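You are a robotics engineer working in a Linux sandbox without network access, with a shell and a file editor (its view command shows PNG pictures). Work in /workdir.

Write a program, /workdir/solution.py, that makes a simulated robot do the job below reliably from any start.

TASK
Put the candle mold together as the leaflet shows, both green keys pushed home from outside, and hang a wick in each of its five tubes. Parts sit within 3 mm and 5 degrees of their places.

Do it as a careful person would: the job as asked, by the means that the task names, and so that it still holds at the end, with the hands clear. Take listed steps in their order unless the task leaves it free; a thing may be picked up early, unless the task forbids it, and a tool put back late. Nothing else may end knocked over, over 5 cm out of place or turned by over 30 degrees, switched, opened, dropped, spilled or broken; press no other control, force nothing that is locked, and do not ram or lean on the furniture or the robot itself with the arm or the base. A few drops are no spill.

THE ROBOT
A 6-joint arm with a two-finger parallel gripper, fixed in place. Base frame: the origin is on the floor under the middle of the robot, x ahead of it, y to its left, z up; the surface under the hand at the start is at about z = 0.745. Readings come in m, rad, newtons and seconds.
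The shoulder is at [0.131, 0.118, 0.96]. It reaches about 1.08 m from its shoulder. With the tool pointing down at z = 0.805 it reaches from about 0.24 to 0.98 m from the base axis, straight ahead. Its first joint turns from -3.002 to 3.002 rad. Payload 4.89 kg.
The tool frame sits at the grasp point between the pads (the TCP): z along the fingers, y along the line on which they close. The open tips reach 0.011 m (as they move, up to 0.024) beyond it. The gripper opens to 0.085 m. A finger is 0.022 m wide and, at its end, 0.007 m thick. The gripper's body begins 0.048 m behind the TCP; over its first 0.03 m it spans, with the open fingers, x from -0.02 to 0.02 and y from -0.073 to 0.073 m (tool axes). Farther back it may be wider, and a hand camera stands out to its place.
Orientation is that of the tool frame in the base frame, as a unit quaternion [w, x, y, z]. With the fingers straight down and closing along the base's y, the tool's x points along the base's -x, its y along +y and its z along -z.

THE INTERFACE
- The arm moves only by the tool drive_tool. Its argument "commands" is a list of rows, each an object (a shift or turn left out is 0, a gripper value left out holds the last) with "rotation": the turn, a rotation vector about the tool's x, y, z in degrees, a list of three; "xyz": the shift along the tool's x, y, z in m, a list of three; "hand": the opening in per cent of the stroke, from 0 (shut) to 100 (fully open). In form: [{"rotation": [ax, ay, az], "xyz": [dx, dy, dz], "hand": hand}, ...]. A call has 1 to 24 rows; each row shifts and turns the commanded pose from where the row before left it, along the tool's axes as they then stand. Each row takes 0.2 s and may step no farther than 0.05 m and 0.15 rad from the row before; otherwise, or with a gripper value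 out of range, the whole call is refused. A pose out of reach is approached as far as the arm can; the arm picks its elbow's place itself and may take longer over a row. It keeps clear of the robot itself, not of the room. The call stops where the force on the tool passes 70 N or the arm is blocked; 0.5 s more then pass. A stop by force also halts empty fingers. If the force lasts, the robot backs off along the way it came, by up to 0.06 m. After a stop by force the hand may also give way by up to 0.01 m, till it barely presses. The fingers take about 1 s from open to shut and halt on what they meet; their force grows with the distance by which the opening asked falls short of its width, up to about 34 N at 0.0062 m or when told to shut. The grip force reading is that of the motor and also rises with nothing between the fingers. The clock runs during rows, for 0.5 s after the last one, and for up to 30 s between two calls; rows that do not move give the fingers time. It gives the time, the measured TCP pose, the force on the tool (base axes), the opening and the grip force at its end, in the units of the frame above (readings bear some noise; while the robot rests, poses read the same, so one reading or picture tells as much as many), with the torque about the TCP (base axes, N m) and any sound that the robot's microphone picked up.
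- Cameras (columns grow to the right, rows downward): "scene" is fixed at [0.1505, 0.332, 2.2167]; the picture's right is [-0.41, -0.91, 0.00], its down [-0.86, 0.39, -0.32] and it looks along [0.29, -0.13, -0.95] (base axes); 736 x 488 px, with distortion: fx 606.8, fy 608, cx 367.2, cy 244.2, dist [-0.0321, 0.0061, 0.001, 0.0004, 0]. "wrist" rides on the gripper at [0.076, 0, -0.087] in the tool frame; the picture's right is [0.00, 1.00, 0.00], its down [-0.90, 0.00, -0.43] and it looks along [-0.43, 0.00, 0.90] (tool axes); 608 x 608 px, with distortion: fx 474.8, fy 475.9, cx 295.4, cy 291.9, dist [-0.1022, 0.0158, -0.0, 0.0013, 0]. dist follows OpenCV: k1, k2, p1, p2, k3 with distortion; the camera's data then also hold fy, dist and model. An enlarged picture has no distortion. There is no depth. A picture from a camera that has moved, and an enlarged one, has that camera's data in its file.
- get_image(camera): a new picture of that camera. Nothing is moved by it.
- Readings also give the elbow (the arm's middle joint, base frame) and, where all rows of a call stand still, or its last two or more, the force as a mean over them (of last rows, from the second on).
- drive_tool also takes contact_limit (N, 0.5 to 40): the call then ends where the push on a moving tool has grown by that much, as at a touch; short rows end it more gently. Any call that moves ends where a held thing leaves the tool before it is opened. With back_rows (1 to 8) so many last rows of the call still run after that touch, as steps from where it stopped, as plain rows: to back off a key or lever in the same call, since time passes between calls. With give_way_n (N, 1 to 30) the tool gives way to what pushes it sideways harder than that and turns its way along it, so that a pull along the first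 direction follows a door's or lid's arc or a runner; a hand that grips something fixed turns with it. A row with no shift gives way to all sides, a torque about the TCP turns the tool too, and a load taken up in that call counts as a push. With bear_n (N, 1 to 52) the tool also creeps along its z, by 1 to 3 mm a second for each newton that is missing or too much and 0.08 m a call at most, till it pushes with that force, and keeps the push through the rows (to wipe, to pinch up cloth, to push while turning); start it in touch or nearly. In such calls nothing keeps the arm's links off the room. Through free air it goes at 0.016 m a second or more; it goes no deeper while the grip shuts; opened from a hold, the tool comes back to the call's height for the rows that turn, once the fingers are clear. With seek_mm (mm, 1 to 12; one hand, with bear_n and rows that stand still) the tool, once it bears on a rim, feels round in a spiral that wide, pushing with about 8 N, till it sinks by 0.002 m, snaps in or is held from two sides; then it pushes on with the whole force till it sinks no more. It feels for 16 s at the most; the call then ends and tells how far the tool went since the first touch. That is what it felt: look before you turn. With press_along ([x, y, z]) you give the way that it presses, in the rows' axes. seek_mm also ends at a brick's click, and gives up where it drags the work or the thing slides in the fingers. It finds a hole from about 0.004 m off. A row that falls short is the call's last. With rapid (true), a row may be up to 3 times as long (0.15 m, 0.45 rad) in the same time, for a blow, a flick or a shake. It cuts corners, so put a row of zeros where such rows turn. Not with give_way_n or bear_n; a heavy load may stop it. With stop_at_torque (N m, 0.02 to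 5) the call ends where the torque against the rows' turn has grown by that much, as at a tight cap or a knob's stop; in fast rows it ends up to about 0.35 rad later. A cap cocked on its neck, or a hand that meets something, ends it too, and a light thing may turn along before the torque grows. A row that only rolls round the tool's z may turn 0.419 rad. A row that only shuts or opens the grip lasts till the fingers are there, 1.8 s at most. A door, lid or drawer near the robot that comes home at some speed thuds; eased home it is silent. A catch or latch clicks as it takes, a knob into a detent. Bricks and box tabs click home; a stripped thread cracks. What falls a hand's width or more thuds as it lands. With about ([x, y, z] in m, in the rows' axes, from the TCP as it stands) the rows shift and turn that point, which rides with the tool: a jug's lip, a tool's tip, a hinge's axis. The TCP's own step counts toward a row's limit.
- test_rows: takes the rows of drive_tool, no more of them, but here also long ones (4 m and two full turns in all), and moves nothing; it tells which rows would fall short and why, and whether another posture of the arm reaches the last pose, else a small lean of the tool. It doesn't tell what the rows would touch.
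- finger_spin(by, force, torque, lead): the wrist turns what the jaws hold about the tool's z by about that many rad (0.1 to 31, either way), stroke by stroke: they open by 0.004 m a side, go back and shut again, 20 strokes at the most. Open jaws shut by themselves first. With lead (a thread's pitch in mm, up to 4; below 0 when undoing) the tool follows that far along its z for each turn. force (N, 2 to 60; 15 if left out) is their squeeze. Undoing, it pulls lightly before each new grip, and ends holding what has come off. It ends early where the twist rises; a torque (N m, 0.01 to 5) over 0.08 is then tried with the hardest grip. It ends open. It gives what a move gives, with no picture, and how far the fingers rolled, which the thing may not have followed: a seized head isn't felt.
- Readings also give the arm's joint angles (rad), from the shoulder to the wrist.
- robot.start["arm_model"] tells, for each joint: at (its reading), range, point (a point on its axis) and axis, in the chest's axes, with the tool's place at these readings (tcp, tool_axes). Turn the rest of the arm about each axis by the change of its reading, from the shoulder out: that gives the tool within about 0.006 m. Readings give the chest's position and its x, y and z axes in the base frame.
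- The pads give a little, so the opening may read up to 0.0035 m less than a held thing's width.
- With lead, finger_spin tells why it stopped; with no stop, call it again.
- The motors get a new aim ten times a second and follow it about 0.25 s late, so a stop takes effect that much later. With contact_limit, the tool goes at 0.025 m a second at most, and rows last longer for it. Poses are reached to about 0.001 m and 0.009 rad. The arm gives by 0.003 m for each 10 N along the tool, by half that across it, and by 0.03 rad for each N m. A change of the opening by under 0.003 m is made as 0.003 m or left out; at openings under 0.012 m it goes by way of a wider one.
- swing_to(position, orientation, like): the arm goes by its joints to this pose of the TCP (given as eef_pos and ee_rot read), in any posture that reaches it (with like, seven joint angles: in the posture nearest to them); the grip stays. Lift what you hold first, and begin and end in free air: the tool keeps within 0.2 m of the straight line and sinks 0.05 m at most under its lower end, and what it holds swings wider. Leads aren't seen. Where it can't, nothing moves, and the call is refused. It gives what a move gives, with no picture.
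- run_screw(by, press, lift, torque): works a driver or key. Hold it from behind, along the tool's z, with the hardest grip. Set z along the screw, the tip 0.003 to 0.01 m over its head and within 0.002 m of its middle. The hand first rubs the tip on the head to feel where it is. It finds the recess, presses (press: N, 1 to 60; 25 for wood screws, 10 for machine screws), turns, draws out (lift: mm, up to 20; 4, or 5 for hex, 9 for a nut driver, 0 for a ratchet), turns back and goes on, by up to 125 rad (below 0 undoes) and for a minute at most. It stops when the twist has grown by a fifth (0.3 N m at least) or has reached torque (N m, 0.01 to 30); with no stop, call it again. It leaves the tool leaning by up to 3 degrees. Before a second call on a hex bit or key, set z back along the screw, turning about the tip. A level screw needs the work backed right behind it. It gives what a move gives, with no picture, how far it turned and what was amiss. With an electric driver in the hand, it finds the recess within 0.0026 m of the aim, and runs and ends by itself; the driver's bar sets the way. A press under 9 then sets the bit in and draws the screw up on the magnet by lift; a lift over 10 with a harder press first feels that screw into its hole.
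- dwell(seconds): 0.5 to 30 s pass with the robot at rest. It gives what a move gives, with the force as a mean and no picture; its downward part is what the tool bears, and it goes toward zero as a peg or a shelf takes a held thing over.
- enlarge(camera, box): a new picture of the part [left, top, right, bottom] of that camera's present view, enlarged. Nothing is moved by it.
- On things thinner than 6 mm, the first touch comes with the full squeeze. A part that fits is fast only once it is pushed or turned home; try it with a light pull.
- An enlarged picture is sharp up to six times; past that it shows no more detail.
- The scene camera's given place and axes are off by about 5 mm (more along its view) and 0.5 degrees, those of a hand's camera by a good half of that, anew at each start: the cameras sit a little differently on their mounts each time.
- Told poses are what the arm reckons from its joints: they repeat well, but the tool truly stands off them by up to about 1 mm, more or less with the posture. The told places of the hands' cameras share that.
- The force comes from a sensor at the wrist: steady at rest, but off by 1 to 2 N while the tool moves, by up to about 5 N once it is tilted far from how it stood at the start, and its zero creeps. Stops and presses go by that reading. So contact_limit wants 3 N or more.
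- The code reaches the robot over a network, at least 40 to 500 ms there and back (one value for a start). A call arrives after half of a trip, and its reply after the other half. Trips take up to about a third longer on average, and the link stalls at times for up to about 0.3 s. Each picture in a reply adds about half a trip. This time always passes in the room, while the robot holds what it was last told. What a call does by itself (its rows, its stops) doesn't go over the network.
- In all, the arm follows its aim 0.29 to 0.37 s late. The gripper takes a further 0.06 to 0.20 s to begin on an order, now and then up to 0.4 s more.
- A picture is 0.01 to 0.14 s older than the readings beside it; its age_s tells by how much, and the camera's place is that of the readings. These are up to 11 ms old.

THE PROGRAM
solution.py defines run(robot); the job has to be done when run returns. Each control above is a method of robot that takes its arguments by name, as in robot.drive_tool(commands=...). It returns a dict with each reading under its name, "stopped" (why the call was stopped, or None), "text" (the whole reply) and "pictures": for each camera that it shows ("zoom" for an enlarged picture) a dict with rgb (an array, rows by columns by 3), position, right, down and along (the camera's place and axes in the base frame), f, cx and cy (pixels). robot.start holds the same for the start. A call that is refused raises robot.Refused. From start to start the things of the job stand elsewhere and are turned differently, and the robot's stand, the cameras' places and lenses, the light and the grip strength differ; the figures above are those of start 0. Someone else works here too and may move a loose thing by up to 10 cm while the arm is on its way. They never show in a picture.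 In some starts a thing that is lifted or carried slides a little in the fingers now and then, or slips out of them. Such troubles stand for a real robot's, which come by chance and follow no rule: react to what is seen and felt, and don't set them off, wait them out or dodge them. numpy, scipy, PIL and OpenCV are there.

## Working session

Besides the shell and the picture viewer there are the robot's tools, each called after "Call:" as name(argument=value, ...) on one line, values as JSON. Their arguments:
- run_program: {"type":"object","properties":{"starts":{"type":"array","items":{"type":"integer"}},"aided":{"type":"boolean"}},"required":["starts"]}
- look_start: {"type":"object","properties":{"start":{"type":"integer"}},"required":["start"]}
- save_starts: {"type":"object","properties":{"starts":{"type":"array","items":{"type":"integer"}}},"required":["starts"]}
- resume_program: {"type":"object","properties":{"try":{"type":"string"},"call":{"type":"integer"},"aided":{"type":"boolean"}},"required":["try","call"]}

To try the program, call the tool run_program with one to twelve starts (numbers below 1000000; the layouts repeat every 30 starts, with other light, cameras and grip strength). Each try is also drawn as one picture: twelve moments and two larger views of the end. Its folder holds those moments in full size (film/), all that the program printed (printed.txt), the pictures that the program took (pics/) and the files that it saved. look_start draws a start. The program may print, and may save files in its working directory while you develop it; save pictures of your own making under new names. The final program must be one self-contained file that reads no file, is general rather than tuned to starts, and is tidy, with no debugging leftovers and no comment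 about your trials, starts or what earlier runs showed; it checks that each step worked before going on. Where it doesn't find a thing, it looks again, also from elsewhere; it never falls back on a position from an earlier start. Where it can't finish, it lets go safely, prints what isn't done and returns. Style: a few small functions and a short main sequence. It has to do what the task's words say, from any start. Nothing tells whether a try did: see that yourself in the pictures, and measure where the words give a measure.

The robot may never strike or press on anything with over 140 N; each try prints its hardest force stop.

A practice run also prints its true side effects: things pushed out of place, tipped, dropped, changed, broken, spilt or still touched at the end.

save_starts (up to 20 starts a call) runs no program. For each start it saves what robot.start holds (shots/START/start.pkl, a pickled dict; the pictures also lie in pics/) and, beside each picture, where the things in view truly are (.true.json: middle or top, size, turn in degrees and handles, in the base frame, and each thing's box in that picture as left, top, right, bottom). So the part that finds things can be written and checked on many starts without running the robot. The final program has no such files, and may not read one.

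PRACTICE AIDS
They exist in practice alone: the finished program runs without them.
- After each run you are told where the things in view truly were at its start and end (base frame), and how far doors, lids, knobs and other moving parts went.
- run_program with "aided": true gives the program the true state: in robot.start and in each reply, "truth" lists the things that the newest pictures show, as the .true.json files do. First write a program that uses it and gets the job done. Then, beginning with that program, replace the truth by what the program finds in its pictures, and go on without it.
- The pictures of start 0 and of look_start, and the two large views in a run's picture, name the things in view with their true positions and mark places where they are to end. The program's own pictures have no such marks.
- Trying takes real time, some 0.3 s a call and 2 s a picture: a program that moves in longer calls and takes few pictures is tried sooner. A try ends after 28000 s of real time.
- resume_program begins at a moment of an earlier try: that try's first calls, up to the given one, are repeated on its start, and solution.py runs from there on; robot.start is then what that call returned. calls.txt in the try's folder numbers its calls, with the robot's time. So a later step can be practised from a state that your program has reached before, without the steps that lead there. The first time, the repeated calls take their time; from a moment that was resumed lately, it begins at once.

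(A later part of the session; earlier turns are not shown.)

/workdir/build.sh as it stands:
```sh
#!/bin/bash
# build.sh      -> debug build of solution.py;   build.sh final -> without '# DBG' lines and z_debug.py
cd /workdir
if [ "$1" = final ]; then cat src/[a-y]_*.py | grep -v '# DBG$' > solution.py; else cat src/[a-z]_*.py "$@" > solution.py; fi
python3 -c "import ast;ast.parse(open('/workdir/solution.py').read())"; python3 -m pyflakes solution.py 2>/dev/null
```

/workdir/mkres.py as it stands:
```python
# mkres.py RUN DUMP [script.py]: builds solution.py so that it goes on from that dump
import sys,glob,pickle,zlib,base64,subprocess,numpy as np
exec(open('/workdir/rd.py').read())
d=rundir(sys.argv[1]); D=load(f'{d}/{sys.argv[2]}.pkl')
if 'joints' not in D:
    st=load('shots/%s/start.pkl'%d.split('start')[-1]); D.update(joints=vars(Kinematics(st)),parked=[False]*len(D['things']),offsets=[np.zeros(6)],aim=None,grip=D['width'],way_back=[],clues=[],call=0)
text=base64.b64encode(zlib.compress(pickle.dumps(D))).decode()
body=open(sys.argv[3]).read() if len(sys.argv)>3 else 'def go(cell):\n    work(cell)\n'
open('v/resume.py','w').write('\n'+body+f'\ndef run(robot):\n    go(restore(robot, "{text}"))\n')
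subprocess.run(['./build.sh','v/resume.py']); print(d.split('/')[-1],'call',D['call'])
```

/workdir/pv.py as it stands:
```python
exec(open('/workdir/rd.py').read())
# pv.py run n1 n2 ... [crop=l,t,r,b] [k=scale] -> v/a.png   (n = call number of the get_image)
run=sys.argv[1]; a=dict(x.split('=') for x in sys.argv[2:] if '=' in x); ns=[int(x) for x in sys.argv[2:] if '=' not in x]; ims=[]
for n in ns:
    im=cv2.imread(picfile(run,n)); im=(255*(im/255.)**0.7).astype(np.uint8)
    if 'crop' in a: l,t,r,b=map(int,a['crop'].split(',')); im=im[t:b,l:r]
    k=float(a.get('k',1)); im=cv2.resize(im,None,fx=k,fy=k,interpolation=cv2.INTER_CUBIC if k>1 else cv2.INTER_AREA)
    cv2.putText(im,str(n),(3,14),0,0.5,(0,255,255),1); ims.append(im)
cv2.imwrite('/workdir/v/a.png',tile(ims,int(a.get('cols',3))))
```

```bash
cd /workdir && cat src/e_arm.py src/f_plan.py
```

```text
# ---------------------------------------------------------------- the arm

def blend(A, B, share):
    spin = Rotation.from_matrix(A[:3, :3].T @ B[:3, :3]).as_rotvec()
    return pose(A[:3, 3] + share * (B[:3, 3] - A[:3, 3]), A[:3, :3] @ cv2.Rodrigues(share * spin)[0])


def between(A, B, step):
    """Evenly spaced poses on the straight way from A to B, without A."""
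    distance, rotation = gap(A, B)
    count = int(max(1, np.ceil(distance / step), np.ceil(rotation / 8)))
    return [blend(A, B, i / count) for i in range(1, count + 1)]


class Kinematics:
    """The arm's joints, as robot.start describes them."""

    def __init__(self, start):
        model = start["arm_model"]
        self.used = [i for i, axis in enumerate(model["axis"]) if np.any(axis)]
        chest = np.array(start["chest position"], float)
        self.rest, self.limits, axes, points = (np.array(model[k], float)[self.used]
                                                for k in ("at", "range", "axis", "point"))
        self.axes, self.points = unit(axes), points + chest
        self.tool = frame(chest + model["tcp"], model["tool_axes"][2], model["tool_axes"][0])

    def forward(self, q):
        """The tool's pose, and each joint's point and axis."""
        T, points, axes = np.eye(4), [], []
        for point, axis, change in zip(self.points, self.axes, q - self.rest):
            points.append(apply(T, point))
            axes.append(T[:3, :3] @ axis)
            rot = cv2.Rodrigues(axis * change)[0]
            T = T @ pose(point - rot @ point, rot)
        return T @ self.tool, np.array(points), np.array(axes)

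    def solve(self, T):
        """Joint angles for the pose in the start's kind of posture, or None if it is out of easy reach."""
        swing = heading(T[:3, 3] - self.points[0]) - heading(self.tool[:3, 3] - self.points[0])
        roll = heading(T[:3, 1]) - heading(self.tool[:3, 1]) - swing
        q = self.rest + np.radians([swing, 0, 0, 0, 0, -roll])
        for _ in range(25):
            now, points, axes = self.forward(q)
            error = np.r_[T[:3, 3] - now[:3, 3], cv2.Rodrigues(T[:3, :3] @ now[:3, :3].T)[0].ravel()]
            if np.abs(error).max() < 2e-4:
                q[5] = (q[5] + np.pi) % (2 * np.pi) - np.pi
                inside = (q > self.limits[:, 0] + 0.08).all() and (q < self.limits[:, 1] - 0.08).all()
                return q if inside and q[2] > 0.3 and abs(np.sin(q[4])) > 0.4 else None
            J = np.hstack([np.cross(axes, now[:3, 3] - points), axes]).T
            step = J.T @ np.linalg.solve(J @ J.T + 1e-4 * np.eye(6), error)
            q = q + step / max(1.0, np.abs(step).max() / 0.5)
            if q[2] < 0.1:
                break
        return None

    def spheres(self, q):
        """The middles of balls, 6 cm in radius, that cover the forearm and the wrist."""
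        T, points, _ = self.forward(q)
        chain = [points[2], points[3], points[4], apply(T, (0, 0, -0.242))]
        return np.vstack([np.linspace(a, b, n) for a, b, n in zip(chain, chain[1:], (8, 4, 4))])


class Trouble(Exception):
    """A step did not work."""


class Arm:
    """Moves the hand and takes pictures. `hand` is where it is and `aim` where it was last told to be,
    both by the wrist camera's reckoning."""

    def __init__(self, robot):
        self.robot = robot
        self.joints = Kinematics(robot.start)
        self.mount, self.wood = np.eye(4), None
        self.offsets = [np.zeros(6)]
        self.note(robot.start)
        self.aim = self.hand

    def note(self, reply):
        w, x, y, z = reply["ee_rot"]
        self.reading = pose(reply["eef_pos"], Rotation.from_quat([x, y, z, w]).as_matrix())
        bias = twist(np.mean(self.offsets[-12:], axis=0))
        self.hand = pose(self.reading[:3, 3] + bias[:3, 3], bias[:3, :3] @ self.reading[:3, :3])
        self.q = np.array(reply["joint angles"])[self.joints.used]
        CALLS[0] += 1  # DBG
        self.width, self.force, self.stopped = reply["width"], np.array(reply["contact_force"]), reply["stopped"]

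    def follow(self, path, step=45 * MM, **options):
        """Drives through the poses and comes to rest; returns False if something stopped the hand."""
        poses = [self.aim] + [T for A, B in zip([self.aim, *path], path) for T in between(A, B, step)]
        poses += [path[-1]] * (1 if step < 10 * MM else 3)
        for first in range(0, len(poses) - 1, 24):
            batch = poses[first:first + 25]
            moves = [inv(A) @ B for A, B in zip(batch, batch[1:])]
            self.note(self.robot.drive_tool(commands=[
                {"xyz": M[:3, 3].tolist(), "rotation": Rotation.from_matrix(M[:3, :3]).as_rotvec(True).tolist()}
                for M in moves], **options))
            log("    drive", len(moves), options or "", "off", (self.hand[:3, 3] - batch[-1][:3, 3]) / MM, "%.2f" % gap(self.hand, batch[-1])[1], "F", self.force, (self.stopped or "")[:70 if self.stopped and "as much as" in self.stopped else 300], level=2)  # DBG
            if self.stopped:
                self.aim = self.hand
                return False
        pushed = np.linalg.norm(self.force) > 3
        self.aim = blend(path[-1], self.hand, 0 if pushed else 0.25 if gap(path[-1], self.hand)[0] < 1.3 * MM else 0.8)
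        return True

    def go(self, *path, step=45 * MM, **options):
        """Like follow, for a way that has to be free."""
        if not self.follow(path, step, **options):
            raise Trouble(f"the hand was stopped: {self.stopped}")

    def grip(self, width):
        for _ in range(3):
            self.note(self.robot.drive_tool(commands=[{"hand": float(np.clip(100 * width / STROKE, 0, 100))}, {}]))
            log("    grip %.1f -> %.1f" % (width / MM, self.width / MM), "F", self.force, self.stopped or "", level=2)  # DBG
            if not self.stopped:
                break
            self.aim = self.hand
        return self.width

    def look(self):
        view = View(self.robot.get_image(camera="wrist")["pictures"]["wrist"], self.mount, self.wood)
        self.hand = view.told @ inv(LENS)
        CALLS[0] += 1  # DBG
        spin = cv2.Rodrigues(self.hand[:3, :3] @ self.reading[:3, :3].T)[0].ravel()
        self.offsets.append(np.r_[self.hand[:3, 3] - self.reading[:3, 3], spin])
        log("    look #%d" % CALLS[0], level=2)  # DBG
        view.blinds = [(hand_at(self.width, True).grown(1.5 * MM), self.hand)]
        return view


def tool_down(bearing, pitch=0.0):
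    """Fingers down, the camera looking toward the bearing; pitch swings the fingers that way, too."""
    return turn("z", bearing) @ turn("y", 180 - pitch)


def viewpoint(target, bearing, slant, distance):
    """The hand's pose for seeing the target from `slant` degrees off the vertical."""
    T = tool_down(bearing, slant - 15)
    sight = T[:3, :3] @ (-np.sin(np.radians(15)), 0, np.cos(np.radians(15)))
    return pose(np.asarray(target) - distance * sight - T[:3, :3] @ LENS[:3, 3], T[:3, :3])


# ---------------------------------------------------------------- planning grasps

# Where each kind can be gripped: the closing axis, the x, y and z range (mm) between the pads, and a penalty.
HOLDS = {
    "cup": [(1, (-3, 3), (-12.5, 12.5), (10.5, 16), 0), (1, (-3, 3), (-12.5, 12.5), (2, 16), 0.1)],
    "post": [(0, (-6, 6), (-11, 11), (88, 110), 0.1), (1, (-6, 6), (-13, 13), (88, 110), 0.2),
             *[(axis, (-11, 11), (-18, 18), (z - 11, z + 11), (68 - z) / 100)
               for axis in (0, 1) for z in (68, 54, 40, 24)]],
    "plate": [(1, (x - 10, x + 10), (-28, 28), (-9, -1), abs(x) / 50) for x in (0, -20, 20)],
    "key": [(1, (-12.4, 0), (-7, 7), (3, 20), 0), (0, (-12.4, 0), (-7, 7), (9, 20), 0.2),
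            (2, (-12.4, 0), (-7, 7), (0, 20), 0.2)],
    "tube": [(1, (-3, 3), (-13.5, 13.5), (94, 106), 0),
             *[(1, (-3, 3), (-11, 11), (z - 9, z + 9), 0.2) for z in (78, 64, 50, 36, 26)]],
    "wick": [(1, (-10, 10), (-4.5, 4.5), (3, 13), 0), (0, (-15, 15), (-3, 3), (3, 13), 0.3)],
}
SPINS = {"cup": range(0, 360, 15), "tube": range(0, 360, 15), "key": (0,)}
SLACK = 12 * MM
RELEASE = 8 * MM
CEILING = TABLE + 0.155

Grasp = collections.namedtuple("Grasp", "cost G width")
Plan = collections.namedtuple("Plan", "cost thing spin grasp way goals")


def spins(kind):
    """The turns about its z axis that leave a thing of this kind looking the same."""
    return [turn("z", a) for a in SPINS.get(kind, (0, 180))]


@functools.lru_cache(maxsize=None)
def grasps(kind):
    """Poses of the hand in the frame of a thing of this kind, those with the most pad on it first."""
    found = []
    for axis, *ranges, penalty in HOLDS[kind]:
        low, high = np.array(ranges).T * MM
        centre, size = (low + high) / 2, high - low
        closing, u, v = np.roll(np.eye(3), -axis, axis=0)
        face = np.array([a * u + b * v for a in np.linspace(-0.5, 0.5, 9) for b in np.linspace(-0.5, 0.5, 9)]) * size
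        rolls = (0, -6, 6, -9, 9, -12, 12, -15, 15) if kind == "plate" else (0,)
        sides = {"plate": (0,), "key": (0, -3, 3, -5, 5, -7.5, 7.5)}.get(kind, (0, -3, 3, -6, 6))
        for sign, a, roll in itertools.product((1, -1), np.radians(range(0, 360, 15)), rolls):
            along = np.cos(a) * u + np.sin(a) * v
            T = frame(centre, along, np.cross(sign * closing, along))
            x, _, z = (face @ T[:3, :3]).T / MM
            for side, depth in itertools.product(sides, (-2, 0, 1.5, 3, 4.5, 6, 8, 11)):
                share = np.mean((np.abs(x - side) < 11) & (z < depth - size[axis] / MM / 2 * np.radians(abs(roll))))
                cost = penalty + 1.5 * (1 - share) ** 2 + 0.02 * abs(side) + 0.01 * abs(roll) - 0.002 * depth
                if share > 0.28:
                    G = T @ turn("x", roll) @ shift(x=side * MM, z=depth * MM - fingertip(size[axis]))
                    found.append(Grasp(cost, G, size[axis] + abs(roll) * 0.1 * MM))
    return sorted(found, key=lambda grasp: grasp.cost)


@functools.lru_cache(maxsize=None)
def fits_round(kind, index):
    """Whether nothing but the pads touches the thing in this one of its grasps."""
    _, G, width = grasps(kind)[index]
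    return all(SHAPES[kind].gap_to(hand_at(width + more), G) > gap
               for more, gap in ((2 * MM, 0.3 * MM), (SLACK, 1.5 * MM)))


def slant_cost(hands):
    """How unwelcome the slant of each of the hand's poses is."""
    pitch, roll = np.degrees(np.arccos(-hands[..., 2, 2].clip(-1, 1))), np.abs(hands[..., 2, 1])
    outward = (hands[..., :2, 0] * unit(hands[..., :2, 3])).sum(-1)
    return np.where((pitch < 63) & (roll < 0.7), 0.3 * (pitch / 45) ** 2 + roll + 0.04 * (1 + outward), np.inf)


def along_way(T, offsets, step=12 * MM):
    """Poses on the way from T through the offsets from it."""
    corners = [T] + [pose(offset) @ T for offset in offsets]
    return [P for A, B in zip(corners, corners[1:]) for P in between(A, B, step)]


class Room:
    """Tells how much space the things on the table leave for the arm, the hand and what it holds."""

    def __init__(self, things, floor, joints):
        self.floor, self.joints = floor, joints
        self.items = [(piece, thing) for thing in things
                      for piece in (thing.shape.pieces if thing.kind.endswith("tray") else [thing.shape])]
        self.balls = np.array([[*apply(thing.T, piece.middle), piece.radius] for piece, thing in self.items])
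        low = [apply(thing.T, piece.corners)[:, 2].max() < BOARD + 4 * MM for piece, thing in self.items]
        self.comfort = np.where(low + [True], 3 * MM, [thing.comfort for _, thing in self.items] + [0])

    def gaps(self, shape, T):
        """The shape's gap to each thing and, last, to the table."""
        gaps = np.full(len(self.comfort), FAR)
        gaps[-1] = apply(T, shape.corners)[:, 2].min() - self.floor
        for i, ball in enumerate(self.balls):
            if np.linalg.norm(ball[:3] - apply(T, shape.middle)) < ball[3] + shape.radius + FAR:
                gaps[i] = shape.gap_to(self.items[i][0], inv(T) @ self.items[i][1].T)
        return gaps

    def rough_crowding(self, hands, width):
        """A quick lower bound of the crowding at each of many poses of the hand, by a few of its points."""
        shape = hand_at(width)
        few = np.vstack([shape.solids[0][:8], shape.solids[4][:8], shape.wire[::14]])
        points = few @ hands[:, :3, :3].swapaxes(1, 2) + hands[:, None, :3, 3]
        gaps = np.full((len(self.comfort), *points.shape[:2]), FAR)
        gaps[-1] = points[..., 2] - self.floor
        for i, (piece, thing) in enumerate(self.items):
            if np.linalg.norm(self.balls[i, :3] - hands[:, :3, 3], axis=1).min() < self.balls[i, 3] + 0.22:
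                local = (points - thing.T[:3, 3]) @ thing.T[:3, :3]
                near = (np.abs(local - piece.middle) < piece.half + self.comfort[i]).all(-1)
                if near.any():
                    gaps[i, near] = piece.distance(local[near])
        share = (gaps.min(2) / self.comfort[:, None]).clip(None, 1)
        return np.where(share.min(0) < 0.28, np.inf, ((1 - share) ** 2).sum(0))

    def crowding(self, poses, width):
        """How unwelcome it is that the hand passes through the poses; infinite where it comes too near."""
        share = np.ones(len(self.comfort))
        for T in poses:
            share = np.minimum(share, self.gaps(hand_at(width), T) / self.comfort)
            if share.min() < 0.28:
                return np.inf
        return ((1 - share) ** 2).sum()

    def arm_is_clear(self, q):
        if q is None:
            return False
        balls = self.joints.spheres(q)
        gaps = [piece.distance(apply(inv(thing.T), balls)).min() for piece, thing in self.items]
        return min([balls[:, 2].min() - self.floor, *gaps]) > 70 * MM

    def reaches(self, *poses):
        return all(self.arm_is_clear(self.joints.solve(T)) for T in poses)

    def lets_out(self, shape, T, way):
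        """Whether a thing can go this way without pressing on what it touches now or meeting anything else."""
        least = np.minimum(self.gaps(shape, T) - 1.5 * MM, 0.3 * self.comfort)
        return all((self.gaps(shape, P) > least).all() for P in along_way(T, way))


def headroom(shape, T):
    """The way up that takes a shape in this pose over all the parts."""
    return max(CEILING + 10 * MM - apply(T, shape.corners)[:, 2].min(), 45 * MM) * UP


def ways_out(thing, hand):
    """Ways to take a thing from its place, as offsets: straight up, back along the fingers, or first sideways."""
    starts = [[]]
    if not thing.upright or thing.kind == "plate":
        starts.append([-0.08 * hand[:3, 2]])
    if thing.kind == "key":
        starts.append([-0.03 * thing.T[:3, 0]])
    elif not thing.upright:
        length = unit(thing.T[:3, 2] * (1, 1, 0))
        starts += [[6 * MM * UP, 6 * MM * UP + far * length] for far in (0.03, -0.03, 0.06, -0.06)]
    return [start + [(start[-1] * (1, 1, 0) if start else 0) + headroom(thing.shape, thing.T)] for start in starts]


def hand_leaves(shape, T, hand, width, way):
    """Whether the open hand can go this way without brushing the thing between its fingers."""
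    return all(shape.gap_to(hand_at(width), inv(T) @ P) > 1.5 * MM for P in along_way(hand, way, 20 * MM))


def pick_cost(room, thing, hand, width, budget):
    """The cost of taking the thing with the hand in this pose, and the way out."""
    cost = max(room.crowding([hand], width), room.crowding([hand], width + SLACK))
    if cost < budget and room.reaches(hand):
        for i, way in enumerate(ways_out(thing, hand)):
            if room.reaches(pose(way[-1]) @ hand):
                total = max(cost, room.crowding(along_way(hand, way), width + SLACK)) + 0.15 * min(i, 2)
                if (total < budget and room.lets_out(thing.shape, thing.T, way)
                        and hand_leaves(thing.shape, thing.T, hand, width + SLACK, way)):
                    return total, way
    return np.inf, None


def place_cost(room, goal, hand, width, budget):
    """The cost of setting a thing down at the goal with the hand in this pose, and of leaving it there."""
    cost = max(room.crowding([hand], width), room.crowding([hand], width + RELEASE))
    lift = headroom(SHAPES[goal.kind], goal.T)
    if (cost < budget and room.reaches(hand, pose(goal.entry + lift) @ hand)
            and hand_leaves(SHAPES[goal.kind], goal.T, hand, width + RELEASE, [lift])):
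        return max(cost, room.crowding(along_way(hand, [lift], 20 * MM), width + RELEASE))
    return np.inf


def cheapest(bounds, judge, budget):
    """Nearly the least (cost, result) that judge(i, budget) gives, asked only where the lower bound leaves hope."""
    best, gain = (np.inf, None), 0.04
    for i in np.argsort(bounds, kind="stable"):
        if bounds[i] >= min(budget, best[0] - gain):
            break
        cost, result = judge(i, min(budget, best[0]))
        if cost < min(budget, best[0]):
            best = cost, result
        gain += 0.003 * np.isfinite(best[0])
    return best


def cost_bounds(room, hands, costs, width):
    """The costs of the hand's poses, with a lower bound of their crowding added."""
    costs, possible = costs.copy(), np.isfinite(costs)
    if possible.any():
        costs[possible] += room.rough_crowding(hands[possible], width)
    return costs


def best_goal(room, goals, G, width, budget):
    """The cost and the choice of the best goal for a thing that is held with the hand at G in its frame."""
    hands = np.array([goal.T for goal in goals]) @ G
    costs = slant_cost(hands) + [goal.cost for goal in goals]

    def judge(i, budget):
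        return costs[i] + place_cost(room, goals[i], hands[i], width, budget - costs[i]), goals[i]

    return cheapest(cost_bounds(room, hands, np.where(costs < budget, costs, np.inf), width + RELEASE), judge, budget)


def plan_move(room, thing, goals, budget):
    """The cheapest way to bring the thing to one of the goals with one grasp, or None."""
    turns, options = spins(thing.kind), grasps(thing.kind)
    relative = np.array([grasp.G for grasp in options])
    picks, places = thing.T @ np.array(turns) @ relative[:, None], np.array([goal.T for goal in goals])
    at_pick = slant_cost(picks)
    at_place = np.array([(slant_cost(places @ G) + [goal.cost for goal in goals]).min() for G in relative])

    def judge(i, budget):
        grasp = options[i]
        budget -= grasp.cost
        bounds = cost_bounds(room, picks[i], at_pick[i], grasp.width + SLACK)
        if bounds.min() + at_place[i] > budget:
            return np.inf, None

        def judge_pick(j, budget):
            cost, way = pick_cost(room, thing, picks[i, j], grasp.width, budget - at_pick[i, j])
            return at_pick[i, j] + cost, (turns[j], grasp, way)

        pick, choice = cheapest(bounds, judge_pick, budget - at_place[i])
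        if choice is None or not fits_round(thing.kind, i):
            return np.inf, None
        return grasp.cost + pick + best_goal(room, goals, grasp.G, grasp.width, budget - pick)[0], choice

    cost, choice = cheapest([grasp.cost for grasp in options] + at_pick.min(1) + at_place, judge, budget)
    return Plan(cost, thing, *choice, goals) if cost < budget else None


# ---------------------------------------------------------------- where the parts belong

# The places of the parts in the base's frame, in the leaflet's order.
SLOTS = {
    "cup": [shift(x * MM, 0, -8 * MM) for x in PITCH],
    "post": [shift(x * MM) for x in ENDS],
    "plate": [shift(z=90 * MM)],
    "key": [turn("z", a) @ shift(-114 * MM, 0, 90 * MM) for a in (0, 180)],
    "tube": [shift(x * MM, 0, -4 * MM) for x in PITCH],
    "wick": [shift(x * MM, 0, 102 * MM) @ turn("z", 90) for x in PITCH],
}
# How far (mm) each kind goes down into its place, and from how high over its seat it may be let go.
DEPTH = {"cup": 8, "post": 12, "plate": 33, "key": 0, "tube": 94, "wick": 85}
DROPS = {"cup": (0, 2), "tube": (0, 4, 8)}
# The ways in which each kind may be laid on the table, as turns of the upright thing.
LYING = {"cup": [("y", 90), ("y", -90), ("y", 180)], "post": [("y", 90), ("y", -90), ("x", 90), ("x", -90)],
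         "plate": [("x", 0)], "key": [("x", 90), ("x", -90), ("y", -90)], "tube": [("y", 88.5), ("y", -88.5)],
         "wick": [("x", 92), ("x", -92)]}


class Goal:
    """A place for a thing: its seat in the frame of an anchor (or of the robot), how deep it goes in
    and from how high it is let go. A key also slides in from outside."""

    def __init__(self, kind, anchor, seat, cost=0.0, depth=0.0, drop=0.0, slot=None):
        self.kind, self.anchor, self.seat, self.slot = kind, anchor, seat, slot
        self.cost, self.depth, self.drop = cost + 0.06 * drop, depth * MM, drop * MM
        self.slides = kind == "key" and slot is not None

    @property
    def T(self):
        return shift(z=self.drop) @ (self.anchor.T @ self.seat if self.anchor else self.seat)

    @property
    def entry(self):
        return -27 * MM * self.slides * self.T[:3, 0]


def slot_goals(kind, base, slot):
    return [Goal(kind, base, SLOTS[kind][slot] @ spin, 0, DEPTH[kind], drop, slot)
            for spin, drop in itertools.product(spins(kind), DROPS.get(kind, (0,)))]
```

```bash
cd /workdir && cat src/g_cell.py
```

```text
# ---------------------------------------------------------------- the table and what is on it

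SEARCH_ORDER = ("plate", "mouth", "post", "cup", "key", "tube", "wick")
SUPPLIES = {"tube tray": {"tube": 5, "cup": 5, "post": 1, "key": 1},
            "wick tray": {"plate": 1, "wick": 5, "post": 1, "key": 1}}


def likeness(view, kind, T, others):
    """How well the view agrees with a thing of this kind in this pose; over 1 is a sure match."""
    return support([view], SHAPES[kind], T, others=others) + 0.5 * colour_share([view], kind, T, others)


def fit_held(view, kind, shape, hand, taken, tip):
    """The score and the pose, in the hand's frame, of a thing that may have slid from where it was taken.
    One picture tells little about its distance, so a small change of that is not believed."""
    free = FREE if kind == "plate" else (0, 1, 2, 4)
    pads = shift(z=tip - 5 * MM)

    def attempt(x, z, pitch, reaches):
        start = hand @ shift(x * MM, 0, z * MM) @ pads @ turn("y", pitch) @ inv(pads) @ taken
        T = refine([view], shape, start, reaches, free, axes=hand[:3, :3], damping=(2, 0.1, 0.7, 0.1, 1, 0.1))
        match = match_edges(view, shape, T, 1.5 * MM)
        weight = 0.15 + match[1][:, 1] ** 2
        hits = (np.abs(edge_errors(view, T, match)) < 0.55 * MM) * (match[3] / 4).clip(0, 1)
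        distance, rotation = gap(inv(hand) @ T @ inv(taken) @ pads, pads)
        score = (hits * weight).sum() / (weight.sum() + 2) + 0.5 * colour_share([view], kind, T)
        return score - 15 * distance - 0.008 * rotation, score, inv(hand) @ T

    fits = [attempt(0, z, 0, (1.5, 1, 0.7, 0.5)) for z in (0, -2, 2, 4)]
    if max(merit for merit, _, _ in fits) < (0.8 if kind == "tube" else 1.2):
        slides = itertools.product((0, -3, 3, -7, 7), (0, 4, 8), (0, -5, 5, -11, 11, -20, 20))
        fits += [attempt(*slide, (3, 2, 1, 0.7, 0.5)) for slide in slides]
    _, score, T = max(fits, key=lambda entry: entry[0])
    ray, slide = unit(pads[:3, 3] - LENS[:3, 3]), (T @ inv(taken) @ pads - pads)[:3, 3]
    return score, pose(-np.clip(slide @ ray, -1.5 * MM, 1.5 * MM) * ray) @ T


class Cell:
    """The arm, the things on the table and the thing in the hand, whose pose is kept in the hand's frame."""

    def __init__(self, robot):
        self.arm = Arm(robot)
        self.things, self.held, self.base = [], None, None
        self.floor, self.width, self.taken = TABLE, 0.0, np.eye(4)
        self.clues, self.way_back = [], []

    def every(self, kind):
        return [thing for thing in self.things if thing.kind == kind]

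    def missing(self, kind):
        return len(SLOTS[kind]) - len(self.every(kind)) - (self.held is not None and self.held.kind == kind)

    def open_slots(self, kind):
        return [i for i in range(len(SLOTS[kind])) if all(thing.slot != i for thing in self.every(kind))]

    def room(self, *without):
        return Room([thing for thing in self.things if thing not in without], self.floor, self.arm.joints)

    def others(self, thing):
        return bodies(other for other in self.things if other is not thing)

    def forget(self, thing):
        """Drops a thing that is not where it should be, and keeps its last place as a clue."""
        self.things.remove(thing)
        self.clues.insert(0, thing.middle)

    # ------------------------------------------------ getting about

    def load(self, hand):
        """The shapes that move with the hand, placed for this pose of it."""
        return [(hand_at(self.arm.width), hand)] + ([(self.held.shape, hand @ self.held.T)] if self.held else [])

    def headway(self, hand):
        """How far the hand and what it holds are above all the parts."""
        return min(apply(T, shape.corners)[:, 2].min() for shape, T in self.load(hand)) - CEILING

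    def is_free(self, room, hand):
        return (self.headway(hand) > -5 * MM and room.reaches(hand)
                and all(room.gaps(shape, T).min() > 12 * MM for shape, T in self.load(hand)))

    def rise(self):
        """Goes back the way it came, then up over all the parts."""
        while self.way_back:
            self.arm.go(self.way_back.pop(), step=10 * MM)
        if self.headway(self.arm.aim) < -3 * MM:
            self.arm.go(shift(z=-self.headway(self.arm.aim)) @ self.arm.aim, step=15 * MM)

    def route(self, goal):
        """A way over everything to the pose, along which all joints turn evenly, or None."""
        room, joints = self.room(), self.arm.joints
        end = joints.solve(goal)
        if end is None:
            return None
        count = int(np.abs(end - self.arm.q).max() / 0.12) + 2
        level = [joints.forward(q)[0] for q in np.linspace(self.arm.q, end, count + 1)[1:-1]]
        for lift in (0, 0.04, 0.08, 0.14):
            path = [shift(z=max(lift, -self.headway(T))) @ T for T in level]
            if all(self.is_free(room, T) for T in path):
                return path + [goal]
        return None

    def travel(self, goal):
        self.rise()
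        path = self.route(goal)
        if path is None:
            self.arm.go(*self.route(viewpoint(0.8 * self.arm.hand[:3, 3] * (1, 1, 0) + TABLE * UP,
                                              heading(self.arm.hand[:3, 3]), 15, 0.5)) or [self.arm.hand])
            path = self.route(goal)
        if path is None:
            raise Trouble("there is no free way for the hand")
        self.arm.go(*path)

    def look(self):
        """A new view; what the hand holds is measured in it."""
        view = self.arm.look()
        if self.held and not self.track_held(view):
            kind, self.held = self.held.kind, None
            self.clues.insert(0, self.arm.hand[:3, 3])
            raise Trouble(f"the {kind} is no longer in the fingers")
        return view

    def observe(self, target, swing, slant, distance):
        """A view of the target from about the given side (degrees off the robot's), in a list; empty if there is none."""
        room = self.room()
        for more_swing, more_slant in itertools.product((0, -20, 20, -45, 45), (0, 7, 14, 22, -10, -25)):
            hand = viewpoint(target, heading(target) + swing + more_swing, slant + more_slant, distance)
            if self.is_free(room, hand):
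                self.travel(hand)
                return [self.look()]
        return []

    # ------------------------------------------------ finding things

    def locate(self, kind, centre, backing=()):
        """The pose of the base or of a tray, looked for from more and more places round the centre."""
        for swing, distance in itertools.product((0, -22, 22, -44, 44), (0.55, 0.45)):
            target = apply(turn("z", swing), centre)
            for view in self.observe(target, 0, 15, distance):
                score, T = find_flat([view, *backing], kind, target, 0.33)
                apart = all(np.linalg.norm(thing.middle - apply(T, SHAPES[kind].middle)) > 0.15
                            for thing in self.things if thing.kind in {"base", *SUPPLIES} - {kind})
                log("locate", kind, swing, "%.2f" % score, apart)  # DBG
                if score > (0.5 if self.base else 0.7) and apart:
                    return T, view
        raise Trouble(f"the {kind} is nowhere to be seen")

    def find_base(self):
        """Finds the base, and from views all round it learns how the wrist camera sits."""
        start = apply(turn("z", heading(self.arm.hand[:3, 3])), (0.6, 0, TABLE))
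        T, overview = self.locate("base", start)
        self.arm.wood = overview.wood
        side = 0.08 * unit(np.cross(UP, T[:3, 3]))
        views = [view for aside, swing, slant in ((1, 0, 10), (-1, 0, 10), (0, -85, 10), (0, 0, 42), (0, 85, 10), (0, 160, 5))
                 for view in self.observe(T[:3, 3] + aside * side, swing, slant, 0.34)]
        self.arm.mount, T = calibrate(views, SHAPES["base"], T)
        log("mount", self.arm.mount[:3, 3] / MM, "base", T[:3, 3] / MM, "support %.2f" % support(views, SHAPES["base"], T))  # DBG
        self.base, self.floor = Thing("base", T), T[2, 3] - 18 * MM
        self.things.append(self.base)

    def views_round(self, centre, swing=0.0, distance=0.45):
        ahead = unit(centre * (1, 1, 0))
        return [view for far, more, slant in ((0.06, 0, 8), (0, -40, 38), (0, 40, 38), (-0.08, 0, 15))
                for view in self.observe(centre + far * ahead, swing + more, slant, distance)]

    def scan(self, views, centre, radius, wanted):
        """Adds up to the wanted numbers of things, found round the centre."""
        for looks in SEARCH_ORDER:
            kind = "tube" if looks == "mouth" else looks
            count = min(wanted.get(kind, 0), self.missing(kind))
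            for thing in detect(views, looks, centre, radius, self.things, count) if count else ():
                wanted = {**wanted, kind: wanted[kind] - 1}
                self.things.append(thing)
                self.claim(thing)
                log("  found", describe(thing))  # DBG

    def survey(self):
        self.find_base()
        middle = self.observe(self.base.T[:3, 3], 0, 15, 0.55)
        views, zones = list(middle), []
        for kind, swing in (("tube tray", 26), ("wick tray", -26)):
            T, overview = self.locate(kind, apply(turn("z", swing), self.base.T[:3, 3]), middle)
            centre = apply(T, (-0.14, 0, 0.02))
            near = self.views_round(centre)
            T = refine(near, SHAPES[kind], T, (6, 4, 2, 1), FLAT)
            self.things.append(Thing(kind, shift(z=self.floor + 12 * MM - T[2, 3]) @ T))
            views += [overview, *near]
            zones.append((near, centre, 0.27, SUPPLIES[kind]))
        self.things += find_leaflet(views, self.every("tube tray")[0].T, self.things)
        self.things += find_cloth(views, zones[1][1], 0.45)
        for zone in zones:
            self.scan(*zone)

    def search(self, kinds):
        """Looks for missing things, first where they were last, then all over the table, till the kinds are complete."""
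        trays = [apply(thing.T, (-0.14, 0, 0.02)) for thing in self.things if thing.kind in SUPPLIES]
        around = [apply(turn("z", heading(self.base.middle) + swing), (far, 0, TABLE))
                  for far, swing in itertools.product((0.45, 0.8), (0, 30, -30))]
        for centre in [*self.clues[:2], *trays, self.base.middle, *around]:
            if not any(self.missing(kind) for kind in kinds):
                break
            centre = np.array([*centre[:2], BOARD])
            log("search", centre, {kind: self.missing(kind) for kind in SLOTS if self.missing(kind)})  # DBG
            views = self.views_round(centre, RANDOM.uniform(-20, 20), RANDOM.uniform(0.36, 0.45))
            for view in views:
                self.weed(view, centre, 0.25)
            self.scan(views, centre, 0.22, {kind: 5 for kind in SLOTS})
        self.clues = []

    # ------------------------------------------------ keeping track

    def claim(self, thing):
        """Notes it if a part sits in one of the mold's open slots."""
        for slot in self.open_slots(thing.kind):
            seat = self.base.T @ SLOTS[thing.kind][slot]
            distance, _ = gap(thing.T, seat)
            tilt = min(gap(thing.T @ spin, seat)[1] for spin in spins(thing.kind))
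            if thing.kind in ("cup", "tube"):
                tilt = angle(thing.T[:3, 2], UP)
            if distance < 2.6 * MM and tilt < 4.5:
                thing.slot, thing.T = slot, seat

    def track(self, thing, view):
        """Refines where on its level the thing stands; returns False if the view shows that it is not there."""
        others, kind = self.others(thing), thing.looks
        if view.sees(apply(thing.T, coloured_points(kind)), others).mean() < 0.3:
            return True
        free = (0, 1) if thing.kind in ("cup", "tube") and thing.upright else FLAT
        T = refine([view], SHAPES[kind], thing.T, (3, 2, 1, 1), free, others)
        score = likeness(view, kind, T, others)
        log("  track", thing.kind, (T[:3, 3] - thing.T[:3, 3]) / MM, "%.1f deg, score %.2f" % (gap(T, thing.T)[1], score), level=1)  # DBG
        if score > 0.7:
            thing.T = T
        return score > 0.7

    def weed(self, view, centre, radius):
        """Forgets the loose things round the centre that the view shows to be gone, and returns them."""
        gone = []
        for thing in [thing for thing in self.things if thing.loose and np.linalg.norm(thing.middle - centre) < radius]:
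            others, kind = self.others(thing), thing.looks
            shown = view.sees(apply(thing.T, coloured_points(kind)), others).mean()
            grazing = kind == "mouth" and angle(view.eye - apply(thing.T, 0.106 * UP), UP) > 50
            if shown > 0.6 and not grazing and colour_share([view], kind, thing.T, others) < 0.2:
                T = refine([view], SHAPES[kind], thing.T, (3, 2, 1), FLAT, others)
                log("  doubt", thing.kind, "%.2f" % likeness(view, kind, T, others))  # DBG
                if likeness(view, kind, T, others) < 0.55:
                    self.forget(thing)
                    gone.append(thing)
        return gone

    def check(self, thing):
        """Looks whether the thing and its neighbours are still in their places."""
        view = self.look()
        if not self.track(thing, view):
            self.forget(thing)
            raise Trouble(f"a {thing.kind} is not where it was")
        for other in self.weed(view, thing.middle, 0.15):
            raise Trouble(f"a {other.kind} has moved")

    def shift_anchor(self, anchor, T):
        """Notes a new pose of a tray, or of the base with all that is built on it."""
        anchor.T = T
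        for thing in self.things:
            if thing.slot is not None:
                thing.T = self.base.T @ SLOTS[thing.kind][thing.slot]

    def track_anchor(self, anchor, view):
        """Refines where a tray or the base stands; returns False if it is not there."""
        others = [(shape.grown(3 * MM), T) for shape, T in self.others(anchor)]
        shown = len(visible_edges(view, anchor.shape, anchor.T, others))
        for reaches, free in (((1.5, 1, 0.7), FLAT if shown > 180 else (0, 1)), ((5, 3, 2, 1, 0.7), FLAT)):
            T = refine([view], anchor.shape, anchor.T, reaches, free, others, damping=2)
            log("  anchor", anchor.kind, (T[:3, 3] - anchor.T[:3, 3]) / MM, "%.2f deg" % gap(T, anchor.T)[1], shown, "%.2f" % support([view], anchor.shape, T, 0.8, others), level=1)  # DBG
            if shown > 50 and support([view], anchor.shape, T, 0.8, others) > 0.45:
                self.shift_anchor(anchor, T)
                return True
        return shown <= 50

    def find_again(self, anchor):
        T, view = self.locate(anchor.kind, anchor.middle)
        if anchor is self.base:
            T = min(T, T @ turn("z", 180), key=lambda T: gap(T, anchor.T)[1])
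        self.shift_anchor(anchor, shift(z=anchor.T[2, 3] - T[2, 3]) @ T)
        self.track_anchor(anchor, view)

    def track_held(self, view):
        """Measures how the thing sits in the fingers; returns False if it is not there."""
        thing, hand = self.held, self.arm.hand
        shape = cup(min(1.0, self.arm.width / (24.2 * MM))) if thing.kind == "cup" else thing.shape
        score, T = fit_held(view, thing.kind, shape, hand, self.taken, fingertip(self.arm.width))
        log("  held", thing.kind, (apply(T, thing.shape.middle) - apply(self.taken, thing.shape.middle)) / MM, Rotation.from_matrix(T[:3, :3] @ self.taken[:3, :3].T).as_rotvec(True), "score %.2f" % score, level=1)  # DBG
        if score > 0.6:
            distance, rotation = gap(T, self.taken)
            thing.T, self.taken = T, T if distance > 2.5 * MM or rotation > 3 else self.taken
        view.blinds.append((shape.grown(1.5 * MM), hand @ thing.T))
        return score > 0.6

    def inspect(self):
        """Looks at the mold from both sides, and forgets the parts that are not in their places."""
        across = (heading(self.base.T[:3, 1]) - heading(self.base.middle) + 90) % 180 - 90
        views = [view for swing, slant in ((across, 32), (across + 60 * np.sign(-across), 12))
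                 for view in self.observe(self.base.middle + 0.06 * UP, swing, slant, 0.33)]
        if not all([self.track_anchor(self.base, view) for view in views]):
            self.find_again(self.base)
        for thing in [thing for thing in self.things if thing.slot is not None]:
            others, kind = self.others(thing), thing.looks
            scores = [likeness(view, kind, refine([view], SHAPES[kind], thing.T, (1.5, 1), (0, 1), others), others)
                      for view in views if view.sees(apply(thing.T, coloured_points(kind)), others).mean() > 0.3]
            log("  inspect", thing.kind, thing.slot, np.round(scores, 2).tolist(), level=1)  # DBG
            if scores and max(scores) < 0.5:
                self.forget(thing)
```

```bash
cd /workdir && cat src/h_work.py src/y_main.py src/z_debug.py
```

```text
# ---------------------------------------------------------------- picking and placing

def pick(cell, plan):
    """Takes the thing, lifts it over everything and checks that it is in the fingers."""
    arm, thing, (_, G, width) = cell.arm, plan.thing, plan.grasp
    thing.T = thing.T @ plan.spin
    *low, top = plan.way
    near = (low[-1] if low else 0) + 35 * MM * UP

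    def at(offset):
        return pose(offset) @ thing.T @ G

    arm.grip(width + SLACK)
    cell.travel(at(top))
    cell.check(thing)
    arm.go(at(near), step=20 * MM)
    cell.check(thing)
    for offset, before in zip([*low[::-1], np.zeros(3)], [top, *low[::-1]]):
        cell.way_back.append(at(before))
        if not arm.follow([at(offset)], 5 * MM, contact_limit=6):
            cell.forget(thing)
            raise Trouble(f"the fingers met something on their way to the {thing.kind}")
    reading = arm.grip(width - (3.5 if thing.kind == "cup" else 7) * MM)
    log("  gripped %.1f of %.1f" % (reading / MM, width / MM), level=1)  # DBG
    if not -5.5 * MM < reading - width < 2.5 * MM:
        cell.forget(thing)
        raise Trouble(f"the fingers did not close on the {thing.kind}")
    cell.things.remove(thing)
    cell.held, cell.width, cell.taken, thing.T = thing, width, inv(G), inv(G)
    cell.rise()
    cell.look()


def lower_in(cell, goal, seat):
    """Lets the held thing down till it touches; returns whether the hand got to the seat."""
    arm = cell.arm
    arm.go(shift(z=goal.depth + 5 * MM) @ seat, step=8 * MM)
    if goal.depth < 20 * MM or arm.follow([shift(z=8 * MM) @ seat], 4 * MM, contact_limit=6):
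        arm.follow([shift(z=0 if goal.drop else -5 * MM) @ seat], 1.5 * MM, contact_limit=6)
    log("  home: short by %.1f" % ((arm.hand[2, 3] - seat[2, 3]) / MM), "F", arm.force, "stopped" if arm.stopped else "", level=1)  # DBG
    return abs(arm.hand[2, 3] - seat[2, 3]) < 4.3 * MM


def slide_in(cell, goal, seat):
    """Feels for the plate with the key, then pushes the key along it; returns whether the hand got to the seat."""
    arm, inward = cell.arm, goal.T[:3, 0]
    arm.go(pose(goal.entry + 6 * MM * UP) @ seat, step=8 * MM)
    arm.follow([pose(goal.entry - 5 * MM * UP) @ seat], 0.7 * MM, contact_limit=3)
    seat = shift(z=arm.hand[2, 3] + 0.8 * MM - seat[2, 3]) @ seat
    log("  touch %.1f" % ((seat[2, 3] - (goal.T @ inv(cell.held.T))[2, 3]) / MM - 0.8), level=1)  # DBG
    cell.way_back = [pose(goal.entry + MM * UP) @ seat]
    arm.follow([*cell.way_back, pose(0.85 * goal.entry) @ seat, pose(2 * MM * inward) @ seat], 1.5 * MM, contact_limit=7)
    log("  home: short by %.1f" % ((seat[:3, 3] - arm.hand[:3, 3]) @ inward / MM), "F", arm.force, "stopped" if arm.stopped else "", level=1)  # DBG
    return (seat[:3, 3] - arm.hand[:3, 3]) @ inward < 2 * MM


def sight(cell, goal):
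    """Measures the held thing and the goal's anchor afresh; returns False if that had to be searched for."""
    view = cell.look()
    if goal.anchor is None or cell.track_anchor(goal.anchor, view):
        return True
    cell.find_again(goal.anchor)
    return False


def approach(cell, goal, from_afar):
    """Brings the held thing just over the goal, with looks on the way; returns whether all is ready there."""
    def over(offset):
        return pose(goal.entry + offset) @ goal.T @ inv(cell.held.T)

    if from_afar:
        lift, aside = headroom(cell.held.shape, goal.T), -0.15 * goal.T[:3, 1] * np.sign(goal.T[:3, 1] @ goal.T[:3, 3])
        for offset in [lift + aside + 0.06 * UP, lift] if goal.kind == "plate" else [lift]:
            cell.travel(over(offset))
            if not sight(cell, goal):
                return False
    cell.arm.go(*cell.way_back, over((goal.depth + (28 if goal.slides else 18) * MM) * UP), step=20 * MM)
    cell.way_back = []
    return sight(cell, goal) and np.isfinite(place_cost(cell.room(), goal, goal.T @ inv(cell.held.T), cell.width, 6))


def place(cell, goals):
    """Sets the held thing down at the best of the goals and checks that it stays there."""
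    thing, tried = cell.held, None
    for nudge in np.array([(0, 0, 0), (0, 0, 0), (0, 1.5, 0), (0, -1.5, 0), (1.5, 0, 0), (-1.5, 0, 0)]) * MM:
        _, goal = best_goal(cell.room(), goals, inv(thing.T), cell.width, 6)
        if goal is None:
            raise Trouble(f"the {thing.kind} cannot be set down as it sits in the fingers")
        tried = goal if approach(cell, goal, goal is not tried) else None
        if tried and (slide_in if goal.slides else lower_in)(cell, goal, goal.T @ pose(nudge) @ inv(thing.T)):
            return release(cell, goal)
    raise Trouble(f"the {thing.kind} does not go in")


def release(cell, goal):
    arm, thing = cell.arm, cell.held
    cell.held, cell.way_back, thing.T = None, [], shift(z=-goal.drop) @ goal.T
    cell.things.append(thing)
    arm.grip(cell.width + RELEASE)
    arm.go(shift(z=45 * MM) @ arm.aim, step=10 * MM)
    cell.check(thing)
    log("  set down", describe(thing), (inv(cell.base.T) @ thing.T)[:3, 3] / MM, "%.1f deg" % gap(thing.T, goal.T)[1])  # DBG
    cell.claim(thing)
    cell.rise()


def put_down(cell):
    """Lowers whatever is in the fingers onto the barest part of the table, and lets go."""
    arm, spot = cell.arm, bare_spot(cell)
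    cell.rise()
    hand = turn("z", heading(spot) - heading(arm.aim[:3, 3])) @ arm.aim
    cell.travel(pose(spot * (1, 1, 0) - (hand @ cell.held.T)[:3, 3] * (1, 1, 0)) @ hand)
    height = cell.headway(arm.aim) + CEILING - cell.floor
    if arm.follow([shift(z=25 * MM - height) @ arm.aim], 5 * MM, contact_limit=6):
        arm.follow([shift(z=-40 * MM) @ arm.aim], 1.5 * MM, contact_limit=4)
    cell.held = None
    cell.clues.insert(0, spot)
    arm.grip(cell.width + SLACK)
    cell.rise()


# ---------------------------------------------------------------- choosing what to do next

def mold_goals(cell, kind):
    slots = cell.open_slots(kind)
    return [goal for slot in (slots if kind in ("post", "key") else slots[:1])
            for goal in slot_goals(kind, cell.base, slot)]


def rack_goals(cell, kind):
    """The empty holes of the rack for tubes or for wicks."""
    tray = cell.every(f"{kind} tray")[0]
    seats = [shift(0, y * MM, (4 if kind == "tube" else 98) * MM) for y in RACK]
    empty = [seat for seat in seats
             if all(np.linalg.norm((thing.middle - (tray.T @ seat)[:3, 3])[:2]) > 30 * MM for thing in cell.things if thing.loose)]
    return [Goal(kind, tray, seat @ spin, 0, DEPTH[kind], drop)
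            for seat in empty for spin in spins(kind)[::2] for drop in DROPS.get(kind, (0,))]


def bare_spot(cell):
    """The barest part of the table between the trays' fronts."""
    left, right = (cell.every(tray)[0].T for tray in SUPPLIES)
    spots = np.vstack([np.linspace(apply(left, (x, 0.1, 0)), apply(right, (x, -0.1, 0)), 25)
                       for x in np.arange(-0.32, -0.1, 0.03)])
    room = np.min([thing.shape.distance(apply(inv(thing.T), spots)) for thing in cell.things], axis=0)
    merit = room.clip(None, 0.12) + np.linalg.norm(spots[:, :2], axis=1).clip(None, 0.48) * 0.3
    return spots[(merit - 0.02 * np.linalg.norm(spots - cell.base.middle, axis=1)).argmax()]


def table_goals(cell, kind, upright):
    spot, goals = bare_spot(cell), []
    for rest in [np.eye(4)] if upright else map(lambda turned: turn(*turned), LYING[kind]):
        corners = apply(rest, SHAPES[kind].corners)
        seat = pose(-corners.mean(0) * (1, 1, 0) + (cell.floor - corners[:, 2].min()) * UP) @ rest
        goals += [Goal(kind, None, shift(*spot[:2]) @ turn("z", yaw) @ seat) for yaw in range(0, 360, 30)]
    return goals


def parking(cell, kind):
    """Places where a thing of this kind is out of the way and easy to take again."""
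    return rack_goals(cell, kind) if kind in ("tube", "wick") else table_goals(cell, kind, True)


def clear_round(cell, thing, goals):
    """A plan that takes away one of the thing's neighbours, best one that stands in the way."""
    neighbours = sorted((other for other in cell.things if other.loose and other is not thing and not other.parked
                         and other.kind not in ("plate", "wick") and np.linalg.norm((other.middle - thing.middle)[:2]) < 0.12),
                        key=lambda other: np.linalg.norm((other.middle - thing.middle)[:2]) - other.shape.radius)[:4]
    for count in (1, 2):
        for group in itertools.combinations(neighbours, count):
            if plan_move(cell.room(thing, *group), thing, goals, 1.2):
                for other in group:
                    plan = plan_move(cell.room(other), other, parking(cell, other.kind), 1.8)
                    if plan:
                        return plan
    return None


def stopovers(cell, goals, onward):
    """Those of the goals from which a thing can easily go on to one of the onward goals."""
    room, verdicts = cell.room(), []
    for goal in goals:
        twins = [verdict for other, verdict in zip(goals, verdicts) if alike(goal.kind, other.T, goal.T)]
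        verdicts.append(twins[0] if twins else plan_move(room, Thing(goal.kind, goal.T), onward, 1.6) is not None)
    return list(itertools.compress(goals, verdicts))


def plans(cell, kind):
    """Tries for the next move that brings a thing of this kind nearer to the mold, the simplest and safest first."""
    loose = sorted((thing for thing in cell.every(kind) if thing.loose), key=lambda thing: not thing.upright)
    unsettled = [thing for thing in loose if not (thing.parked and thing.upright)]
    fallen = [thing for thing in loose if not thing.upright]

    def moves(things, goals, budget):
        log("  tactic", len(things), len(goals), budget)  # DBG
        return (plan_move(cell.room(thing), thing, goals, budget) for thing in things if goals)

    home = mold_goals(cell, kind)
    yield from moves(loose, home, 0.5)
    yield from moves(loose, home, 1.6 if kind in ("tube", "post", "plate") else 0.9)
    stand = stopovers(cell, parking(cell, kind), home)
    yield from moves(unsettled, stand, 1.2)
    yield from (clear_round(cell, thing, home + stand) for thing in unsettled)
    yield from moves(loose, home, 3)
    yield from moves(unsettled, stand, 3)
    lie = stopovers(cell, table_goals(cell, kind, False), home + stand) if fallen else []
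    yield from moves(fallen, lie, 1.6)
    yield from (clear_round(cell, thing, lie) for thing in fallen if lie)
    yield from moves(fallen, lie, 3)


def choose(cell, kind):
    for plan in filter(None, plans(cell, kind)):
        return plan
    raise Trouble(f"no {kind} can be taken")


def free_hand(cell):
    """Ends with an empty hand over the table."""
    if cell.held:
        try:
            cell.rise()
            cell.look()
            place(cell, parking(cell, cell.held.kind) + table_goals(cell, cell.held.kind, False))
        except Trouble:
            if cell.held:
                put_down(cell)
    if cell.arm.width < cell.width + 4 * MM:
        cell.arm.grip(cell.width + SLACK)
    cell.rise()


# ---------------------------------------------------------------- the job

def assemble(cell):
    """Builds the mold step by step, and goes back to a step whose parts are not in their places."""
    checked, troubles, shaken = "cup", 0, False
    for _ in range(90):
        kind = next((kind for kind in SLOTS if cell.open_slots(kind)), None)
        dump(cell)  # DBG
        try:
            if shaken:
                free_hand(cell)
                cell.search(SLOTS)
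                shaken = False
            elif kind != checked:
                cell.inspect()
                checked = kind
            elif kind is None:
                return
            else:
                cell.search([kind])
                plan = choose(cell, kind)
                log("plan", describe(plan.thing), "cost %.2f" % plan.cost, "tip", apply(plan.grasp.G, (0, 0, fingertip(plan.grasp.width))) / MM, "slant %.0f" % angle(plan.grasp.G[:3, 2], -UP), "way", len(plan.way))  # DBG
                pick(cell, plan)
                place(cell, plan.goals)
                plan.thing.parked = True
        except Trouble as trouble:
            print(f"Setback: {trouble}.")
            log("TROUBLE", trouble)  # DBG
            dump(cell, "trouble%d" % troubles)  # DBG
            troubles, shaken = troubles + 1, True
            if troubles > 3:
                raise


def work(cell):
    try:
        if not cell.things:
            cell.survey()
            cell.search(SLOTS)
        assemble(cell)
    except (Trouble, cell.arm.robot.Refused) as trouble:
        print(f"Giving up: {trouble}.")
        free_hand(cell)
    dump(cell, "end")  # DBG
    undone = [f"{len(cell.open_slots(kind))} x {kind}" for kind in SLOTS if cell.open_slots(kind)]
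    print("Not in place: " + ", ".join(undone) if undone else "The mold is together and all five wicks hang in it.")


def run(robot):
    work(Cell(robot))


import base64, pickle, time, zlib
LOGF = open("log.txt", "a")
CALLS = [-1]
T0 = time.time()
np.set_printoptions(precision=1, suppress=True, linewidth=200)
def log(*a, level=0):
    print(*a, *(["[%.0fs #%d]" % (time.time() - T0, CALLS[0])] if level == 0 else []), flush=True, file=LOGF)
def describe(t):
    return "%s %s tilt %.0f slot %s" % (t.kind, np.round(t.middle / MM).astype(int).tolist(), angle(t.T[:3, 2], UP), t.slot)
def dump(cell, name=None):
    pickle.dump(dict(things=[(t.kind, t.T, t.shape.solids[0] if t.kind == "cloth" else None, t.slot) for t in cell.things],
                     parked=[t.parked for t in cell.things], joints=vars(cell.arm.joints), offsets=cell.arm.offsets[-12:], aim=cell.arm.aim,
                     held=cell.held and (cell.held.kind, cell.held.T), mount=cell.arm.mount, wood=cell.arm.wood, floor=cell.floor,
                     hand=cell.arm.hand, width=cell.arm.width, grip=cell.width, way_back=cell.way_back, clues=cell.clues, call=CALLS[0]),
                open((name or "s%03d" % CALLS[0]) + ".pkl", "wb"))
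def restore(robot, text):
    D = pickle.loads(zlib.decompress(base64.b64decode(text)))
    Kinematics.__init__ = lambda self, start: vars(self).update(D["joints"])
    cell = Cell(robot)
    arm = cell.arm
    arm.mount, arm.wood, arm.offsets = D["mount"], D["wood"], D["offsets"]
    arm.note(robot.start)
    arm.aim = D["aim"] if D["aim"] is not None else arm.hand
    CALLS[0] = D["call"]
    for (k, T, c, slot), parked in zip(D["things"], D["parked"]):
        t = Thing(k, frame(T[:3, 3], T[:3, 2], T[:3, 0]), Shape([c * 1000], spacing=8) if c is not None else None)
        t.slot, t.parked = slot, parked
        cell.things.append(t)
    cell.base, cell.floor, cell.width, cell.way_back, cell.clues = cell.every("base")[0], D["floor"], D["grip"], D["way_back"], D["clues"]
    cell.held = D["held"] and Thing(*D["held"])
    cell.taken = D["held"] and D["held"][1]
    return cell
```

```bash
cd /workdir && sed -i 's/if troubles > 3:/if troubles > 6:/' src/y_main.py && ./build.sh && cat t6.py && cat rd.py pv.py mkres.py && df -h /workdir | tail -1 && du -sh runs
```

```text
(no output)
```

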